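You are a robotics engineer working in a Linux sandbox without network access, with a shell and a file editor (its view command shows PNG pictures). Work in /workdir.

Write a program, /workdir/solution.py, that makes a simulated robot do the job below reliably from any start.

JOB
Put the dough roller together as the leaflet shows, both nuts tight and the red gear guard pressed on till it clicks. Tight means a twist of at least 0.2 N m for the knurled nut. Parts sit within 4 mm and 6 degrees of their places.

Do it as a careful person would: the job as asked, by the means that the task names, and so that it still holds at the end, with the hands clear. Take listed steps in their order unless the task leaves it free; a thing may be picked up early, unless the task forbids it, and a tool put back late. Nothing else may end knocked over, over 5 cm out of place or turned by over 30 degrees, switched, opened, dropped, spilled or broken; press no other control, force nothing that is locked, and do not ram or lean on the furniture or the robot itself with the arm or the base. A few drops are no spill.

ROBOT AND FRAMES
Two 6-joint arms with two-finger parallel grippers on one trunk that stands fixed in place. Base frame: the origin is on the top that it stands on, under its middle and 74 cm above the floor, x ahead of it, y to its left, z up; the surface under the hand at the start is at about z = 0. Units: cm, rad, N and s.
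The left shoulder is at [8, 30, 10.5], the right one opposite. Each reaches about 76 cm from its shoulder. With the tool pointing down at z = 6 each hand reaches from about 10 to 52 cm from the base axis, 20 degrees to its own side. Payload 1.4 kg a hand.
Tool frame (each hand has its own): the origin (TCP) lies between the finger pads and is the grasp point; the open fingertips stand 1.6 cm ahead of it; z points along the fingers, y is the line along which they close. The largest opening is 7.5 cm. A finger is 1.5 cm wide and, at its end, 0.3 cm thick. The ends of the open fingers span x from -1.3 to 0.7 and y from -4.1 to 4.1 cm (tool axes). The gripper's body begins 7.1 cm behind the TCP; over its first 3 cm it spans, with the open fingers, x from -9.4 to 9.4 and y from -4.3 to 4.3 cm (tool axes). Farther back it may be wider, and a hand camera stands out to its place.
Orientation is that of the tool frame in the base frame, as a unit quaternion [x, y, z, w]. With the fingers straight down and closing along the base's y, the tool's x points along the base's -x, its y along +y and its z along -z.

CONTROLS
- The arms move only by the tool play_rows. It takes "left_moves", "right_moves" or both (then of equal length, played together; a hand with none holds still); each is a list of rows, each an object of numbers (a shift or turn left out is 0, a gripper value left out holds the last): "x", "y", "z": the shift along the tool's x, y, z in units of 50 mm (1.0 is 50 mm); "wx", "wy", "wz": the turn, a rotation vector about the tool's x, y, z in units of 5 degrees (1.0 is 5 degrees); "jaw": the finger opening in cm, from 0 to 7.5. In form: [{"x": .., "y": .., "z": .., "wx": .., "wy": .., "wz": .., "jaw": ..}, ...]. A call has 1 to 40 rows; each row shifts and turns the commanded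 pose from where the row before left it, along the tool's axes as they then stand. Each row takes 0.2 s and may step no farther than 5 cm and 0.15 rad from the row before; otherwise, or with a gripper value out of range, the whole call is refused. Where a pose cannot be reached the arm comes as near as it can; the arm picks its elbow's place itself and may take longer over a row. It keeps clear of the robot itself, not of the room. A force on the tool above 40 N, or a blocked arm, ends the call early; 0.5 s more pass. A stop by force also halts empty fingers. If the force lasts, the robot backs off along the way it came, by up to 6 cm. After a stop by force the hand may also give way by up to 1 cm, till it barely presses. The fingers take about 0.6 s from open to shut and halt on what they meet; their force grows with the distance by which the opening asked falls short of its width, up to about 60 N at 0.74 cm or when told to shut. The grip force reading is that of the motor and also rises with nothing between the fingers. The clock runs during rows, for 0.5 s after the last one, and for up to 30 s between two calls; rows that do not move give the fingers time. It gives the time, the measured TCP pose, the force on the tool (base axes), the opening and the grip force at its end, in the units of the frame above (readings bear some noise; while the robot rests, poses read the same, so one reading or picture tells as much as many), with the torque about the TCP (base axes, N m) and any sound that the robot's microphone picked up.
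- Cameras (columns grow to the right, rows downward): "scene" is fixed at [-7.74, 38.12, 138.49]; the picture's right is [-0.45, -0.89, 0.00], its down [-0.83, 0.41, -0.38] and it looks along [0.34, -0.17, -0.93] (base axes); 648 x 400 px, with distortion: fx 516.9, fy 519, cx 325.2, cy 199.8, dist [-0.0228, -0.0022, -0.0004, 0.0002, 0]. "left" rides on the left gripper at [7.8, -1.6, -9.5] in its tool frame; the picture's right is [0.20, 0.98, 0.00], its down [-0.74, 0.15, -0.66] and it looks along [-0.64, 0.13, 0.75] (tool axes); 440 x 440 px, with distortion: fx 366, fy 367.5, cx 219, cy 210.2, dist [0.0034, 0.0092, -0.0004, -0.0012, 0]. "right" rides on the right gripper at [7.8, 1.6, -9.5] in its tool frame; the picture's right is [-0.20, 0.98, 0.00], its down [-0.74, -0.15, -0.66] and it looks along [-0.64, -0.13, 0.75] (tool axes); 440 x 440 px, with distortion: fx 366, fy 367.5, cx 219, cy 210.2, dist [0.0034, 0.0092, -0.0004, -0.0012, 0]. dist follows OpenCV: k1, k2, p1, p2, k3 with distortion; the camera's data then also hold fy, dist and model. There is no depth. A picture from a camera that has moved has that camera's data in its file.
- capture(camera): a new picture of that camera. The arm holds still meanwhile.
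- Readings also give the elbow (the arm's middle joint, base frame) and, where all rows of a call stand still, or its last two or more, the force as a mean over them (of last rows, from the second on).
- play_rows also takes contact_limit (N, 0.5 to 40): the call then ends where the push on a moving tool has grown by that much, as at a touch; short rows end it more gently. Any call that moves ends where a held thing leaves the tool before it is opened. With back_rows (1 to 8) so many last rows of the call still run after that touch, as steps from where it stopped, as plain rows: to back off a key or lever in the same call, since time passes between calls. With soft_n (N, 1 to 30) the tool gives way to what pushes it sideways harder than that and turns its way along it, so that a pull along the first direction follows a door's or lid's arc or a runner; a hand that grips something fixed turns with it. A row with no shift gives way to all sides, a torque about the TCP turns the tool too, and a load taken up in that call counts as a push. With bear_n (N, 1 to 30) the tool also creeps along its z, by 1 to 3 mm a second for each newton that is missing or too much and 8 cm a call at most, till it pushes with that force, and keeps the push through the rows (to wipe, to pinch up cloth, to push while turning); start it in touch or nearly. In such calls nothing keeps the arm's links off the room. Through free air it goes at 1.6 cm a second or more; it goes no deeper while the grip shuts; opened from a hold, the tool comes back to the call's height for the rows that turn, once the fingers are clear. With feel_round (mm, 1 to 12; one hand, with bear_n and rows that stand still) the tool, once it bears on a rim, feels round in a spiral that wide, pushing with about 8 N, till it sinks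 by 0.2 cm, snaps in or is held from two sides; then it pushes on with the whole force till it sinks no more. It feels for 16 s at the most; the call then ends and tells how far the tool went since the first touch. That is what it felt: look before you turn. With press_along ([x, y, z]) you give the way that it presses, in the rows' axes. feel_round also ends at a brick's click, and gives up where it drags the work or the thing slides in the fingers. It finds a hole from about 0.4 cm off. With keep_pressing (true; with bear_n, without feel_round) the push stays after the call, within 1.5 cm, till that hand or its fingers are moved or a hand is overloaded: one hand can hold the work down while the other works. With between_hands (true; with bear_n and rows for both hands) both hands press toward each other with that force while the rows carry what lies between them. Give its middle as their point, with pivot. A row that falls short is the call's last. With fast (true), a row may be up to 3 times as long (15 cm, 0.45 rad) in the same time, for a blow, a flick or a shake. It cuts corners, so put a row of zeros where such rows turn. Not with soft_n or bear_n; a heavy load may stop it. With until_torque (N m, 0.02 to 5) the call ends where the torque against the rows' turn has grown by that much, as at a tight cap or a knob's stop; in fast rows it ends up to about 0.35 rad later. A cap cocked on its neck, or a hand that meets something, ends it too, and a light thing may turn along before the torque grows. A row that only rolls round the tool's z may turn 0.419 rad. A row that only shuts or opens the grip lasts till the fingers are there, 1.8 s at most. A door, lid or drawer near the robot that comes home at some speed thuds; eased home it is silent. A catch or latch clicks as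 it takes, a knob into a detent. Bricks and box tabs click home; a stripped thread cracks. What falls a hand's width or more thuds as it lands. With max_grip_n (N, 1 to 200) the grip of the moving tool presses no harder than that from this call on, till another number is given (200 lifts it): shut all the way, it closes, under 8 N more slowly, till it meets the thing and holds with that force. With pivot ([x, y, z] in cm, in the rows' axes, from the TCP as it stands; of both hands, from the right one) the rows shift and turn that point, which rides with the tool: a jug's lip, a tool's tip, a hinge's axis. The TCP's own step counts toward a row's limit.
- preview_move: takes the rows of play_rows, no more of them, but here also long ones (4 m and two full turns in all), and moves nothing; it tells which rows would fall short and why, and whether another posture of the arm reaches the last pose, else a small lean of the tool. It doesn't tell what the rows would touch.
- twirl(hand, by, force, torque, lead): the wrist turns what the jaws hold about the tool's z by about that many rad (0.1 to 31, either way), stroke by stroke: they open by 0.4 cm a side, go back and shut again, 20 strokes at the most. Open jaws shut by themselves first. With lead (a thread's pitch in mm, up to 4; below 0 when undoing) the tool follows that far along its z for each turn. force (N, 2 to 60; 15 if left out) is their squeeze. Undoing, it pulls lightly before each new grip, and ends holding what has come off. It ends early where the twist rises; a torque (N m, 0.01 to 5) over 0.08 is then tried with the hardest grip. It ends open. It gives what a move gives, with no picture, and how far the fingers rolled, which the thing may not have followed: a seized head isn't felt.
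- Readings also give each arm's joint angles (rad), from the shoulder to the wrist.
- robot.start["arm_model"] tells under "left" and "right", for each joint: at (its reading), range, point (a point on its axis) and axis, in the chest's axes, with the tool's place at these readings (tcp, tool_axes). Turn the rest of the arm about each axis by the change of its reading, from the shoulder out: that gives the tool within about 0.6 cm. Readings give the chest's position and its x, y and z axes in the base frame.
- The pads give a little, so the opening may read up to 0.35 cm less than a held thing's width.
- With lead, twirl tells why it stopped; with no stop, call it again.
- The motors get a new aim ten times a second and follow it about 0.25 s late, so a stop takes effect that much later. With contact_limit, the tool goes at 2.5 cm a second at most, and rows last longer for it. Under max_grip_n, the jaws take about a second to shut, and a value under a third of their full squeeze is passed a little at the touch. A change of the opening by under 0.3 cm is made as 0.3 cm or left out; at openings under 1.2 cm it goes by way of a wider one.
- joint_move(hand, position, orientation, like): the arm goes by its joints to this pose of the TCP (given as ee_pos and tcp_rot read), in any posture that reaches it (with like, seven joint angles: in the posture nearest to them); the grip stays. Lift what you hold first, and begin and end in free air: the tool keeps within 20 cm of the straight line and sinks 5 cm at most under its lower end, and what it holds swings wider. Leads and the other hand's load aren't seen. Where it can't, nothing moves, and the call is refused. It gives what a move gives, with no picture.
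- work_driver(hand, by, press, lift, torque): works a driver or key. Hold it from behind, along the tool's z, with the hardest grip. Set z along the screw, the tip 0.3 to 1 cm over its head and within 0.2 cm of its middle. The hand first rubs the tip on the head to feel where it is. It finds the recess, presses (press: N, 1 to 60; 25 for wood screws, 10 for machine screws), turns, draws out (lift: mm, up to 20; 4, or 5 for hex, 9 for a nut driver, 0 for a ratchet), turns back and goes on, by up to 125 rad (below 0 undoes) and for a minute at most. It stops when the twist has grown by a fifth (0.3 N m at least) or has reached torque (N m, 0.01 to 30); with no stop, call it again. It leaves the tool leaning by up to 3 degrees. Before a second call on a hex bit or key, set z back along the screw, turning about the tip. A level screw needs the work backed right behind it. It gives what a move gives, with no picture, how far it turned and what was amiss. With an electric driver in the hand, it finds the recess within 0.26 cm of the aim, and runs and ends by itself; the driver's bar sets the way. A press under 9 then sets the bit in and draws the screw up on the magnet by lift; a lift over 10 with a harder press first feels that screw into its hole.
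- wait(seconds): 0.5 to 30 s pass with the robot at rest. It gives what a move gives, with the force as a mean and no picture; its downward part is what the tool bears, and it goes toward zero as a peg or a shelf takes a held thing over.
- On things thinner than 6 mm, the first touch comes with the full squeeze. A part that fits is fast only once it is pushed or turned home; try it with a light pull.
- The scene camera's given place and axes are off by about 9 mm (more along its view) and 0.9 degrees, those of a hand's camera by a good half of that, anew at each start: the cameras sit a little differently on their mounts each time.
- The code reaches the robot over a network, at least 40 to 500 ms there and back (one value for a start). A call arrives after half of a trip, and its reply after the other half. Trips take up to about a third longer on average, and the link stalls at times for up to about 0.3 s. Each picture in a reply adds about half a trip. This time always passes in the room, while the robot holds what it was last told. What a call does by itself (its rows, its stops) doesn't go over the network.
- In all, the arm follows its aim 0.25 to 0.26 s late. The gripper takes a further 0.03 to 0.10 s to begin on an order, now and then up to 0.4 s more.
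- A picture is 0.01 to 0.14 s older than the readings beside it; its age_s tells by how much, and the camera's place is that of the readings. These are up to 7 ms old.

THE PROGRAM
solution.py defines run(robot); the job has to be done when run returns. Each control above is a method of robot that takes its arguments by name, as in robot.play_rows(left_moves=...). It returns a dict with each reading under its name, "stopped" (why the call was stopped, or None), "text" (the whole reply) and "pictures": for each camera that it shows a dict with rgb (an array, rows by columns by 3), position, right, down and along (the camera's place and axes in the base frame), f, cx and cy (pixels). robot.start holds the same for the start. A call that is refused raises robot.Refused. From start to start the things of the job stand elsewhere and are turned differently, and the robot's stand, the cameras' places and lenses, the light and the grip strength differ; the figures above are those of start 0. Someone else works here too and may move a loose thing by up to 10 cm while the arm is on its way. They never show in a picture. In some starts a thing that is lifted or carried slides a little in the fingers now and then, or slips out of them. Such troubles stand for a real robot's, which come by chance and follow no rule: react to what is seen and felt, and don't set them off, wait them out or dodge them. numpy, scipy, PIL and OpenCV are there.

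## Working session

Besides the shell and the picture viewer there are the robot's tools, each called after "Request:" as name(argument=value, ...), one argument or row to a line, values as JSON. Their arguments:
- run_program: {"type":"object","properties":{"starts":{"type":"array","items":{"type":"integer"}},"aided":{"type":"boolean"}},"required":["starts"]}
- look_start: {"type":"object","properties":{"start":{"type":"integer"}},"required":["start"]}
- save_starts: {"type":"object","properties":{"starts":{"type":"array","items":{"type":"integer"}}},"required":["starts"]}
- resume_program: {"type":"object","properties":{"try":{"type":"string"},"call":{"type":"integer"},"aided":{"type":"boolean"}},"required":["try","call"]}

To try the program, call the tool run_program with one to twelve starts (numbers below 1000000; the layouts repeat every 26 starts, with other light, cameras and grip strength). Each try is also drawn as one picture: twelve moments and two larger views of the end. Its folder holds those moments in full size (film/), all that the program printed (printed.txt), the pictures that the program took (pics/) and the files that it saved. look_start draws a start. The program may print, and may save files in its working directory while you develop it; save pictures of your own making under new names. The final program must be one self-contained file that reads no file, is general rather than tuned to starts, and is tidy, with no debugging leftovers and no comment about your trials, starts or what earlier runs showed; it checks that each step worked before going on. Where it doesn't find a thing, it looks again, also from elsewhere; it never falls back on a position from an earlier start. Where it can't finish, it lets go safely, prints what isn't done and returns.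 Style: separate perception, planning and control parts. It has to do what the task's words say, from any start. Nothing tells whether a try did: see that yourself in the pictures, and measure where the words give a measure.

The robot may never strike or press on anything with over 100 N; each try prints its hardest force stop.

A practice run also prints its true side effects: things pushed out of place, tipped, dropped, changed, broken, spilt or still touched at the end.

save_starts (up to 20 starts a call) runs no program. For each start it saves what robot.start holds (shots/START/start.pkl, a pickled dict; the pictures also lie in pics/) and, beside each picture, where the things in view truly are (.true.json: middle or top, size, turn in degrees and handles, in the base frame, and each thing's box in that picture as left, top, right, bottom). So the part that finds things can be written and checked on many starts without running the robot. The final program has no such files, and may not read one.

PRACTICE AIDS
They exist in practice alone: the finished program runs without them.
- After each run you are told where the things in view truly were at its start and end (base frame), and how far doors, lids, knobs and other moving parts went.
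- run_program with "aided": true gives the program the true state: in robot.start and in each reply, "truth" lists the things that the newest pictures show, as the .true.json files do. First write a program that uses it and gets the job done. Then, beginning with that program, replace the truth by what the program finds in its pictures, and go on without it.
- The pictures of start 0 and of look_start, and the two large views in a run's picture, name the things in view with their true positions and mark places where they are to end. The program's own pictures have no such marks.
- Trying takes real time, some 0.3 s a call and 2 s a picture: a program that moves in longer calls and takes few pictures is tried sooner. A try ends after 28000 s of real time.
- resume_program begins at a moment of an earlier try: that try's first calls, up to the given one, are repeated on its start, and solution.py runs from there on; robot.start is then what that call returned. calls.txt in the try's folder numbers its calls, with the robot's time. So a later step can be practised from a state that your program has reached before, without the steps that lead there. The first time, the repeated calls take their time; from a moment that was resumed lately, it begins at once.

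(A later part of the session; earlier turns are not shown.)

```bash
cd /workdir; ls -la . src dev exp
```

```text
.:
total 52
drwxr-xr-x  9 agent agent 4096 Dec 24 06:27 .
drwxr-xr-x 22 root  root  4096 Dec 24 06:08 ..
drwxr-xr-x  2 agent agent 4096 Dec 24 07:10 dev
drwxr-xr-x  2 agent agent 4096 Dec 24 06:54 exp
drwxr-xr-x  2 agent agent 4096 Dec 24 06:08 pics
drwxr-xr-x 20 agent agent 4096 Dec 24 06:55 runs
drwxr-xr-x 42 agent agent 4096 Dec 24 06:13 shots
-rw-r--r--  1 agent agent 9202 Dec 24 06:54 solution.py
drwxr-xr-x  2 agent agent 4096 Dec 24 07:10 src
drwxr-xr-x  3 agent agent 4096 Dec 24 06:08 start0

dev:
total 88
drwxr-xr-x 2 agent agent 4096 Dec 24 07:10 .
drwxr-xr-x 9 agent agent 4096 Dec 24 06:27 ..
-rw-r--r-- 1 agent agent 1787 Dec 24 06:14 base0.py
-rw-r--r-- 1 agent agent 6567 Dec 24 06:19 base1.py
-rw-r--r-- 1 agent agent 2191 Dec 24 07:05 c1.py
-rw-r--r-- 1 agent agent  402 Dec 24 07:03 c2.py
-rw-r--r-- 1 agent agent 2403 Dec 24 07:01 c3.py
-rw-r--r-- 1 agent agent 2647 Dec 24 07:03 c4.py
-rw-r--r-- 1 agent agent 1190 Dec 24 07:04 c5.py
-rw-r--r-- 1 agent agent 3139 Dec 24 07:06 c6.py
-rw-r--r-- 1 agent agent 7116 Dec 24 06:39 fit0.py
-rw-r--r-- 1 agent agent 1606 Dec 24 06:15 kin0.py
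-rw-r--r-- 1 agent agent 3250 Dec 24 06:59 lib.py
-rw-r--r-- 1 agent agent 3903 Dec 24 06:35 m_finger.py
-rw-r--r-- 1 agent agent 1953 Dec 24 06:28 m_frame.py
-rw-r--r-- 1 agent agent 4171 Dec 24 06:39 m_parts.py
-rw-r--r-- 1 agent agent  525 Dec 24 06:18 mont.py
-rw-r--r-- 1 agent agent 2603 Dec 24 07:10 reach.py
-rw-r--r-- 1 agent agent  823 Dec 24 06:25 zoom.py

exp:
total 36
drwxr-xr-x 2 agent agent 4096 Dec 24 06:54 .
drwxr-xr-x 9 agent agent 4096 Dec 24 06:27 ..
-rw-r--r-- 1 agent agent 1052 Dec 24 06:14 e1.py
-rw-r--r-- 1 agent agent  492 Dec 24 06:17 e2.py
-rw-r--r-- 1 agent agent 1799 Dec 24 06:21 e3.py
-rw-r--r-- 1 agent agent 1830 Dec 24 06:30 e4.py
-rw-r--r-- 1 agent agent 1243 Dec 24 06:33 e5.py
-rw-r--r-- 1 agent agent 2267 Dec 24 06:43 e6.py
-rw-r--r-- 1 agent agent 2635 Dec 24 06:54 e7.py

src:
total 60
drwxr-xr-x 2 agent agent  4096 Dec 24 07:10 .
drwxr-xr-x 9 agent agent  4096 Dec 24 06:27 ..
-rw-r--r-- 1 agent agent  8474 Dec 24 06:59 a_geometry.py
-rw-r--r-- 1 agent agent  3863 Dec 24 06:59 b_kinematics.py
-rw-r--r-- 1 agent agent  9458 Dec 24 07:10 c_parts.py
-rw-r--r-- 1 agent agent 10658 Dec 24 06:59 d_edges.py
-rw-r--r-- 1 agent agent  3145 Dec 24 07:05 e_calibration.py
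-rw-r--r-- 1 agent agent  4409 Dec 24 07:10 h_space.py
```

```bash
cd /workdir; cat src/a_geometry.py src/b_kinematics.py src/c_parts.py
```

```text
"""Assembles the dough roller as its leaflet shows.

Lengths are in cm, angles in rad, forces in N. A pose is a 4 x 4 matrix.
"""
import functools
import itertools
from dataclasses import dataclass, field

import cv2
import numpy as np
from scipy.optimize import least_squares, linear_sum_assignment
from scipy.spatial import cKDTree
from scipy.spatial.transform import Rotation

# ======================================================================================
# Geometry
# ======================================================================================

UP = np.array([0.0, 0.0, 1.0])
DEG = np.pi / 180


def rot_x(a):
    c, s = np.cos(a), np.sin(a)
    return np.array([[1, 0, 0], [0, c, -s], [0, s, c]])


def rot_y(a):
    c, s = np.cos(a), np.sin(a)
    return np.array([[c, 0, s], [0, 1, 0], [-s, 0, c]])


def rot_z(a):
    c, s = np.cos(a), np.sin(a)
    return np.array([[c, -s, 0], [s, c, 0], [0, 0, 1]])


def rot_of(vector):
    return cv2.Rodrigues(np.asarray(vector, float))[0]


def rotvec(R):
    return Rotation.from_matrix(R).as_rotvec()


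def pose(position=(0, 0, 0), R=None):
    T = np.eye(4)
    T[:3, 3] = position
    if R is not None:
        T[:3, :3] = R
    return T


def flat_pose(x, y, yaw, z=0.0):
    return pose((x, y, z), rot_z(yaw))


def inv(T):
    return pose(-T[:3, :3].T @ T[:3, 3], T[:3, :3].T)


def apply(T, points):
    return np.asarray(points, float) @ T[:3, :3].T + T[:3, 3]


def shifted(T, shift):
    return pose(T[:3, 3] + shift, T[:3, :3])


def nudged(T, step):
    """T moved by a shift and a rotation vector, both in its own axes."""
    return T @ pose(step[:3], rot_of(step[3:]))


def step_to(A, B):
    """The step that nudges A into B."""
    D = inv(A) @ B
    return np.r_[D[:3, 3], rotvec(D[:3, :3])]


def blend(A, B, t):
    return nudged(A, t * step_to(A, B))


def distance(A, B):
    step = step_to(A, B)
    return np.linalg.norm(step[:3]), np.linalg.norm(step[3:])


def yaw_of(T):
    return np.arctan2(T[1, 0], T[0, 0])


def tilt_of(T):
    return np.arccos(np.clip(T[2, 2], -1, 1))


def wrapped(angle, period=2 * np.pi):
    return (angle + period / 2) % period - period / 2


def unit(v):
    return v / np.maximum(np.linalg.norm(v, axis=-1, keepdims=True), 1e-12)


def orthonormal(M):
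    U, _, V = np.linalg.svd(M)
    return U @ V


class Solid:
    """A convex body between two rings of corners; a smooth one has no edges along its side."""

    def __init__(self, low, high, paint, smooth=False):
        self.low, self.high = np.array(low, float), np.array(high, float)
        self.paint, self.smooth = paint, smooth
        self.corners = np.vstack([self.low, self.high])
        self.middle = self.corners.mean(0)
        self.radius = np.linalg.norm(self.corners - self.middle, axis=1).max()
        ahead_low, ahead_high = np.roll(self.low, -1, 0), np.roll(self.high, -1, 0)
        sides = np.cross(ahead_high - self.low, self.high - ahead_low)
        ends = [np.cross(ring, np.roll(ring, -1, 0)).sum(0) for ring in (self.low, self.high)]
        anchors = np.vstack([(self.low + ahead_high) / 2, self.low[:1], self.high[:1]])
        normals = unit(np.vstack([sides] + ends))
        self.normals = normals * np.sign(((anchors - self.middle) * normals).sum(1))[:, None]
        self.offsets = (self.corners @ self.normals.T).max(0)

    def depth(self, points):
        """How far the points lie outside (below 0: inside)."""
        return (points @ self.normals.T - self.offsets).max(-1)

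    def entry(self, eye, rays):
        """The multiple of each ray at which it enters, or infinity."""
        gap = self.offsets - self.normals @ eye
        rate = rays @ self.normals.T
        rate = np.where(np.abs(rate) < 1e-12, 1e-12, rate)
        t = gap / rate
        enter = np.where(rate < 0, t, -np.inf).max(1)
        leave = np.where(rate > 0, t, np.inf).min(1)
        return np.where((enter < leave) & (leave > 0), enter, np.inf)

    def moved(self, T):
        return Solid(apply(T, self.low), apply(T, self.high), self.paint, self.smooth)


def ring(outline, axis, at):
    return np.insert(np.array(outline, float), axis, at, axis=1)


def prism(outline, axis, start, end, paint):
    return Solid(ring(outline, axis, start), ring(outline, axis, end), paint)


def box(xs, ys, zs, paint):
    return prism([(xs[0], ys[0]), (xs[1], ys[0]), (xs[1], ys[1]), (xs[0], ys[1])], 2, *zs, paint)


def circle(centre, radius, sides=24):
    a = np.arange(sides) * 2 * np.pi / sides
    return np.array(centre) + radius * np.c_[np.cos(a), np.sin(a)]


def rod(centre, radius, axis, start, end, paint, end_radius=None, sides=24):
    return Solid(ring(circle(centre, radius, sides), axis, start),
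                 ring(circle(centre, end_radius or radius, sides), axis, end), paint, smooth=True)


class Shape:
    """A rigid body made of convex solids, with points spread along the edges that a picture shows."""

    def __init__(self, solids, marks=(), spacing=0.15, like=None):
        self.solids = solids
        self.corners = np.vstack([s.corners for s in solids])
        self.low, self.high = self.corners.min(0), self.corners.max(0)
        self.middle = (self.low + self.high) / 2
        self.radius = np.linalg.norm(self.corners - self.middle, axis=1).max()
        starts, ends, sides, drawn = [], [], [], []
        for s in solids:
            count = len(s.low)
            starts += [s.low, s.high, s.low]
            ends += [np.roll(s.low, -1, 0), np.roll(s.high, -1, 0), s.high]
            beside = np.stack([np.roll(s.normals[:count], 1, 0), s.normals[:count]], 1)
            sides += [np.zeros((2 * count, 2, 3)), beside * s.smooth]
            drawn += [False] * (3 * count)
        for outline in marks:
            starts.append(outline)
            ends.append(np.roll(outline, -1, 0))
            sides.append(np.zeros((len(outline), 2, 3)))
            drawn += [True] * len(outline)
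        starts, ends, sides = np.vstack(starts), np.vstack(ends), np.vstack(sides)
        spans = ends - starts
        if like is None:
            counts = np.maximum(1, np.round(np.linalg.norm(spans, axis=1) / spacing)).astype(int)
            edge = np.repeat(np.arange(len(counts)), counts)
            share = np.concatenate([(np.arange(n) + 0.5) / n for n in counts])
            true = np.array(drawn)[edge] | self._on_edge(
                starts[edge] + share[:, None] * spans[edge], unit(spans[edge]), sides[edge].any((1, 2)))
            self.edge, self.share = edge[true], share[true]
        else:
            self.edge, self.share = like.edge, like.share
        self.points = starts[self.edge] + self.share[:, None] * spans[self.edge]
        self.tangents = unit(spans[self.edge])
        self.sides = sides[self.edge]
        self.smooth = self.sides.any((1, 2))

    def _on_edge(self, points, tangents, smooth):
        """False where an edge of one solid is buried in the body or lies in a flat face of it."""
        u = unit(np.cross(tangents, [0.31, 0.57, 0.76]))
        v = np.cross(tangents, u)
        inside = np.zeros(len(points), int)
        for a in np.arange(16) * np.pi / 8:
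            inside += self.depth(points + 0.01 * (np.cos(a) * u + np.sin(a) * v)) < 0
        return (inside < 15) & (smooth | (inside != 8))

    def depth(self, points):
        return np.min([s.depth(points) for s in self.solids], 0)

    def cast(self, eye, rays):
        """For each ray from the eye, the multiple at which it meets the body, and which solid it meets."""
        nearest, which = np.full(len(rays), np.inf), np.full(len(rays), -1)
        ways = unit(rays)
        for k, s in enumerate(self.solids):
            to = s.middle - eye
            near = np.flatnonzero(to @ to - (ways @ to) ** 2 < s.radius ** 2)
            if len(near):
                t = s.entry(eye, rays[near])
                closer = t < nearest[near]
                nearest[near[closer]], which[near[closer]] = t[closer], k
        return nearest, which

    def hides(self, eye, points, slack=0.0):
        rays = points - eye
        return self.cast(eye, rays)[0] < 1 - slack / np.linalg.norm(rays, axis=1)

    def seen_from(self, eye):
        """The indices of the edge points that the body itself leaves in view."""
        facing = np.einsum('nij,nj->ni', self.sides, self.points - eye)
        index = np.flatnonzero(~self.smooth | (facing[:, 0] * facing[:, 1] < 0))
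        return index[~self.hides(eye, self.points[index], 0.05)]


# ======================================================================================
# The robot's build
# ======================================================================================

SIDES = {'left': 1, 'right': -1}
JOINT_RANGE = np.array([[-2.58, 3.01], [-1.53, 2.05], [0.035, 3.05], [-1.535, 1.535], [0.035, 3.1], [-2.059, 2.059]])
UPPER_ARM, FOREARM, WRIST = 26.4, np.array([24.5, 0.0, 6.0]), 7.4
HAND = np.array([-4.4, 0.0, -16.63])
DOWN = np.diag([-1.0, 1.0, -1.0])
FULL_OPENING = 7.5
FINGERTIP = 1.64


def shoulder(side):
    return np.array([6.0, 30.0 * SIDES[side], 10.495])


def turns(axis, angles):
    """A stack of rotations about one of the three axes."""
    c, s = np.cos(angles), np.sin(angles)
    R = np.zeros(np.shape(angles) + (3, 3))
    i, j = (axis + 1) % 3, (axis + 2) % 3
    R[..., axis, axis], R[..., i, i], R[..., j, j], R[..., j, i], R[..., i, j] = 1, c, c, s, -s
    return R


def chain(side, q):
    """The tool's pose and the places of shoulder, elbow and the two wrist joints, for one or many postures."""
    q, s = np.moveaxis(np.asarray(q, float), -1, 0), SIDES[side]
    R = turns(2, -s * q[0])
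    joints = [shoulder(side) + R @ [2.0, 0, 0]]
    for angle, link in ((q[1], [0, 0, UPPER_ARM]), (q[2] - np.pi / 2, FOREARM), (q[3] - np.pi / 2, [0, 0, -WRIST])):
        R = R @ turns(1, angle)
        joints.append(joints[-1] + R @ link)
    R = R @ turns(0, s * (q[4] - np.pi / 2)) @ turns(2, s * q[5])
    T = np.zeros(R.shape[:-2] + (4, 4))
    T[..., :3, :3], T[..., :3, 3], T[..., 3, 3] = R @ DOWN, joints[-1] + R @ HAND, 1
    return T, np.stack(joints, -2)


def tool_at(side, q):
    return chain(side, q)[0]


def posture_for(side, T):
    """The joint angles for one or many tool poses; not a number where the arm is too short."""
    s, R = SIDES[side], T[..., :3, :3] @ DOWN
    wrist = T[..., :3, 3] - R @ HAND - shoulder(side)
    bearing = np.arctan2(wrist[..., 1], wrist[..., 0])
    R = turns(2, -bearing) @ R
    roll = -np.arcsin(np.clip(R[..., 1, 2], -1, 1))
    pitch, spin = np.arctan2(R[..., 0, 2], R[..., 2, 2]), np.arctan2(R[..., 1, 0], R[..., 1, 1])
    out = np.hypot(wrist[..., 0], wrist[..., 1]) - 2 + WRIST * np.sin(pitch)
    up = wrist[..., 2] + WRIST * np.cos(pitch)
    fore = np.linalg.norm(FOREARM)
    cosine = (out ** 2 + up ** 2 - UPPER_ARM ** 2 - fore ** 2) / (2 * UPPER_ARM * fore)
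    bend = np.arccos(np.where(np.abs(cosine) <= 1, cosine, np.nan))
    lean = np.arctan2(out, up) - np.arctan2(fore * np.sin(bend), UPPER_ARM + fore * np.cos(bend))
    elbow = bend + np.arctan2(FOREARM[2], FOREARM[0])
    return np.stack([-s * bearing, lean, elbow, pitch + np.pi - lean - elbow, np.pi / 2 + s * roll, s * spin], -1)


def leeway(q):
    """How far a posture is from the nearest end of a joint's range."""
    return np.nan_to_num(np.minimum(q - JOINT_RANGE[:, 0], JOINT_RANGE[:, 1] - q).min(-1), nan=-1.0)


def pointing(yaw, pitch=0.0):
    """The tool's axes with the fingers down, leaning by the pitch toward the yaw's direction."""
    return rot_z(yaw) @ DOWN @ rot_y(-pitch)


# Sections through a finger: z, its two bounds in x, and its inner and outer face beyond half the opening.
FINGER_SECTIONS = np.array([
    [1.64, -0.405, 0.662, 0.0, 0.28], [0.5, -1.473, 0.667, 0.0, 0.49], [-0.8, -2.627, 0.671, 0.063, 0.697],
    [-2.0, -3.725, 0.676, 0.142, 1.137], [-3.2, -4.803, 0.681, 0.214, 1.651], [-4.4, -6.553, 0.685, 0.299, 2.141],
    [-5.5, -8.583, 0.69, 0.225, 2.653]])


@functools.lru_cache(200)
def fingers(opening):
    solids = []
    for s in (-1, 1):
        rings = [ring([(x, s * (opening / 2 + y)) for x, y in ((x0, y0), (x1, y0), (x1, y1), (x0, y1))], 2, z)
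                 for z, x0, x1, y0, y1 in FINGER_SECTIONS]
        solids += [Solid(low, high, 'hand') for low, high in zip(rings, rings[1:])]
    return Shape(solids, spacing=0.12)


# ======================================================================================
# The things on the table, and the leaflet's steps
# ======================================================================================

BOTH = (-1, 1)
UPRIGHT_X, UPRIGHT_TOP, STUD_Y, STUD_TOP, SLOT_FLOOR = 7.1, 11.19, -2.5, 13.8, 4.5
WING_TOP, PLATE_Y, PLATE_PIN_TOP, BASE_TOP, BLOCK_TOP = 7.39, 6.61, 8.6, 1.4, 2.8
HALF_TURN = pose(R=rot_z(np.pi))


@dataclass(eq=False)
class Grip:
    """The tool's pose in a part's axes, the part's width there, and how much the grip is disliked."""
    pose: np.ndarray
    width: float
    cost: float


@dataclass(eq=False)
class Kind:
    """`twins` are the turns that leave it looking the same, `rests` the ways it can lie on the table."""
    name: str
    shape: Shape
    count: int = 1
    twins: list = field(default_factory=lambda: [np.eye(4)])
    rests: list = field(default_factory=lambda: [np.eye(4)])
    grips: list = field(default_factory=list)
    round_about: int = None

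    def twin_nearest(self, T, other):
        """The pose that looks like T and is turned most like the other pose."""
        if self.round_about is None:
            return max((T @ twin for twin in self.twins), key=lambda t: np.trace(t[:3, :3].T @ other[:3, :3]))
        D = T[:3, :3].T @ other[:3, :3]
        i, j = (self.round_about + 1) % 3, (self.round_about + 2) % 3
        return T @ pose(R=turns(self.round_about, np.arctan2(D[j, i] - D[i, j], D[i, i] + D[j, j])))


def lying(shape, *rotations):
    return [pose((0, 0, -(shape.corners @ R.T)[:, 2].min()), R) for R in rotations]


def grips_at(tip, across, toward, width, cost=0.0, pitches=(0, 10, 20, 30, 40, -10, -20)):
    """Grips that close along `across` with the fingertips at `tip`, pointing about along `toward`."""
    grips = []
    across, toward = np.array(across, float), np.array(toward, float)
    for s, pitch in itertools.product(BOTH, pitches):
        R = np.c_[np.cross(s * across, toward), s * across, toward] @ rot_y(-pitch * DEG)
        point = np.array(tip) - toward * 0.5 * abs(np.sin(pitch * DEG))
        grips.append(Grip(pose(point - R @ [0.13, 0, FINGERTIP], R), width, cost + (pitch / 20) ** 2 + (pitch < 0) * 0.3))
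    return grips


X, Y, Z = np.eye(3)


def frame_kind():
    solids = [box((-9.89, 12.39), (-8.39, 8.39), (0.16, 1.38), 'blue'), box((9.0, 11.04), (-2.15, 2.15), (1.38, BLOCK_TOP), 'red')]
    for x in (-UPRIGHT_X, UPRIGHT_X):
        xs = (x - 0.776, x + 0.776)
        solids += [box(xs, (-3.565, 3.565), (1.38, 4.48), 'blue'),
                   rod((x, STUD_Y), 0.26, 2, UPRIGHT_TOP, STUD_TOP, 'steel', sides=12),
                   rod((x, -STUD_Y), 0.26, 2, UPRIGHT_TOP, 12.2, 'steel', sides=12)]
        for s in BOTH:
            wing = [(s * 3.565, 4.07), (s * 3.565, WING_TOP), (s * 8.775, WING_TOP), (s * 8.775, 6.7)]
            solids += [box(xs, (s * 1.338, s * 3.565), (4.48, UPRIGHT_TOP), 'blue'), prism(wing, 0, *xs, 'blue'),
                       rod((x, s * PLATE_Y), 0.26, 2, WING_TOP, PLATE_PIN_TOP, 'steel', sides=12)]
    label = ring([(-5.04, -8.03), (5.04, -8.03), (5.04, -6.0), (-5.04, -6.0)], 2, 1.38)
    return Kind('frame', Shape(solids, [label], 0.25))


def bearing_kind(name, height, paint, tips):
    floor, solids = height - 1.44, []
    for xs, half in (((-1.2, -0.89), 1.79), ((-0.89, 0.89), 1.23), ((0.89, 1.2), 1.79)):
        solids.append(box(xs, (-half, half), (0.04, floor), paint))
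        for s in BOTH:
            outline = [(0.675, floor), (half, floor), (half, height - 0.03), (0.855, height - 0.03), (0.675, height - 0.36)]
            solids.append(prism(np.array(outline) * [s, 1], 0, *xs, paint))
    shape = Shape(solids, spacing=0.1)
    grips = [grip for y, z, cost in tips for grip in grips_at((0, y, z), X, -Z, 2.4, cost)]
    return Kind(name, shape, 2, [np.eye(4), HALF_TURN], lying(shape, np.eye(3)), grips)


def roll_kind(name, wheel):
    solids = [rod((0, 0), 2.0, 0, -5.68, 5.68, 'steel', sides=32), rod((0, 0), 2.2, 0, 9.4, 10.4, 'white'),
              rod((0, 0), 0.6, 0, -11.7 if wheel else -8.6, 9.4, 'steel', sides=16)]
    if wheel:
        solids.append(rod((0, 0), 3.92, 0, -12.75, -11.7, 'black', sides=32))
    grips = [grip for x in (0, -1.2, 1.2, -2.4, 2.4) for grip in grips_at((x, 0, -1.0), Y, -Z, 4.0, 0.25 * x * x)]
    twins = [pose(R=rot_x(a * DEG)) for a in (0, 15, -15, 30, -30, 45, -45)]
    return Kind(name, Shape(solids), 1, twins, [pose((0, 0, 4.6))], grips, round_about=0)


def cap_kind():
    holes = [ring(circle((0, s * STUD_Y), 0.378, 16), 2, 1.2) for s in BOTH]
    shape = Shape([box((-0.89, 0.89), (-3.785, 3.785), (0, 1.2), 'steel')], holes, 0.1)
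    grips = [grip for y in (0, -1.2, 1.2) for grip in grips_at((0, y, 0.2), X, -Z, 1.8, 0.4 * y * y)]
    return Kind('cap', shape, 2, [np.eye(4), HALF_TURN], lying(shape, np.eye(3)), grips)


def nut_kind():
    marks = [ring(circle((0, 0), radius), 2, 1.7) for radius in (0.82, 0.31)]
    shape = Shape([rod((0, 0), 0.85, 2, 0, 0.67, 'brass'), rod((0, 0), 1.36, 2, 0.67, 1.7, 'brass')], marks, 0.1)
    twins = [pose(R=rot_z(a * DEG)) for a in range(0, 360, 20)]
    return Kind('nut', shape, 2, twins, lying(shape, np.eye(3)), grips_at((0, 0, 0.35), Y, -Z, 2.7)[:7], round_about=2)


def guard_kind():
    shape = Shape([box((0.99, 1.23), (-2.77, 2.77), (0, 11.88), 'red'), box((-1.23, 1.23), (-2.77, 2.77), (11.64, 11.88), 'red')]
                  + [box((-1.23, 1.23), (s * 2.53, s * 2.77), (0, 11.88), 'red') for s in BOTH])
    grips = [grip for x, z, cost in ((0.2, 9.6, 0), (0.6, 10.4, 0.5), (0.2, 8.0, 0.5)) for grip in grips_at((x, 0, z), Y, -Z, 5.6, cost)]
    return Kind('guard', shape, 1, rests=lying(shape, np.eye(3)), grips=grips)


def plate_kind():
    holes = [ring(circle((s * UPRIGHT_X, 0), 0.39, 16), 2, 0.48) for s in BOTH]
    shape = Shape([box((-8, 8), (-2.5, 2.5), (0.02, 0.48), 'white')]
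                  + [box((s * 5.41, s * 5.78), (-2.5, 2.5), (0.48, 1.68), 'white') for s in BOTH], holes)
    grips = [grip for x in (0, -1.5, 1.5) for grip in grips_at((x, 0, 0.04), Y, -Z, 5.0, 0.6 + 0.3 * x * x)]
    grips += [grip for s in BOTH for y in (0, -1.2, 1.2) for grip in grips_at((s * 5.6, y, 0.68), X, -Z, 0.4, 0.3 * y * y)]
    return Kind('plate', shape, 2, [np.eye(4), HALF_TURN], lying(shape, np.eye(3)), grips)


def roll_rest_kind():
    solids = [box((-8.5, 8.5), (-6, 6), (0, 0.4), 'brown')]
    for x, y in itertools.product((-6.9, 6.9), (-4.5, 4.5)):
        solids.append(box((x - 0.5, x + 0.5), (y - 1.2, y + 1.2), (0.4, 4.0), 'brown'))
        solids += [box((x - 0.5, x + 0.5), (y + s * 0.7, y + s * 1.2), (4.0, 4.8), 'brown') for s in BOTH]
    return Kind('roll rest', Shape(solids, spacing=0.3), twins=[np.eye(4), HALF_TURN])


def plate_rest_kind():
    solids = [box((s * 3.5, s * 4.5), (-7.2, 7.2), (0, 1.2), 'brown') for s in BOTH] + [box((-3.5, 3.5), (-0.5, 0.5), (0, 0.8), 'brown')]
    return Kind('plate rest', Shape(solids, spacing=0.3), twins=[np.eye(4), HALF_TURN])


def leaflet_kind():
    sheet = prism([(0, 0), (0.6, 0), (13.6, 26.5), (13, 26.7)], 0, -21, 21, 'white')
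    return Kind('leaflet', Shape([sheet], spacing=0.6))


FRAME, CAP, NUT, GUARD, PLATE = frame_kind(), cap_kind(), nut_kind(), guard_kind(), plate_kind()
SHORT_BEARING = bearing_kind('short bearing', 2.4, 'brass', [(0, 0.22, 0), (1.2, 0.9, 1.0), (-1.2, 0.9, 1.0)])
TALL_BEARING = bearing_kind('tall bearing', 4.2, 'black', [(0, 1.7, 0)])
PLAIN_ROLL, WHEEL_ROLL = roll_kind('plain roll', False), roll_kind('handwheel roll', True)
ROLL_REST, PLATE_REST, LEAFLET = roll_rest_kind(), plate_rest_kind(), leaflet_kind()
ROLLING_PIN = Kind('rolling pin', Shape([rod((0, 2.75), 2.75, 0, -13, 13, 'wood'), rod((0, 2.75), 1.3, 0, -21, 21, 'wood')], spacing=0.5))


@dataclass(eq=False)
class Step:
    """A part's place in the frame's axes. `way` holds the shifts from that place, in their order, through
    which the part comes to it; at the `gate` shift, the last free one, it is lined up."""
    kind: Kind
    seat: np.ndarray
    way: list

    @property
    def gate(self):
        return self.way[-1]


def straight_down(kind, x, y, z, free_at, *higher):
    return Step(kind, pose((x, y, z)), [UP * (level - z) for level in (*higher, free_at)])


def leaflet_steps():
    """The steps in the leaflet's order; those within one list may come in either order."""
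    ends = (-UPRIGHT_X, UPRIGHT_X)
    return [
        [straight_down(SHORT_BEARING, x, 0, SLOT_FLOOR, UPRIGHT_TOP + 0.45) for x in ends],
        [straight_down(PLAIN_ROLL, 0, 0, SLOT_FLOOR + 1.56, SLOT_FLOOR + 4.6, UPRIGHT_TOP + 1.2)],
        [straight_down(TALL_BEARING, x, 0, SLOT_FLOOR + 2.4, UPRIGHT_TOP + 0.45) for x in ends],
        [straight_down(WHEEL_ROLL, 0, 0, SLOT_FLOOR + 5.76, UPRIGHT_TOP + 1.9)],
        [straight_down(CAP, x, 0, UPRIGHT_TOP, STUD_TOP + 0.4) for x in ends],
        [straight_down(NUT, x, STUD_Y, UPRIGHT_TOP + 1.2, STUD_TOP + 0.4) for x in ends],
        [Step(GUARD, pose((9.9, 0, BASE_TOP)), [np.array([2.6, 0, 1.8]), np.array([0, 0, 1.8])])],
        [straight_down(PLATE, 0, s * PLATE_Y, WING_TOP, PLATE_PIN_TOP + 0.45) for s in BOTH]]


@dataclass(eq=False)
class Thing:
    """Something on the table. `exact` tells that a hand's camera has measured it since it last moved."""
    kind: Kind
    pose: np.ndarray
    exact: bool = False

    @property
    def middle(self):
        return apply(self.pose, self.kind.shape.middle)
```

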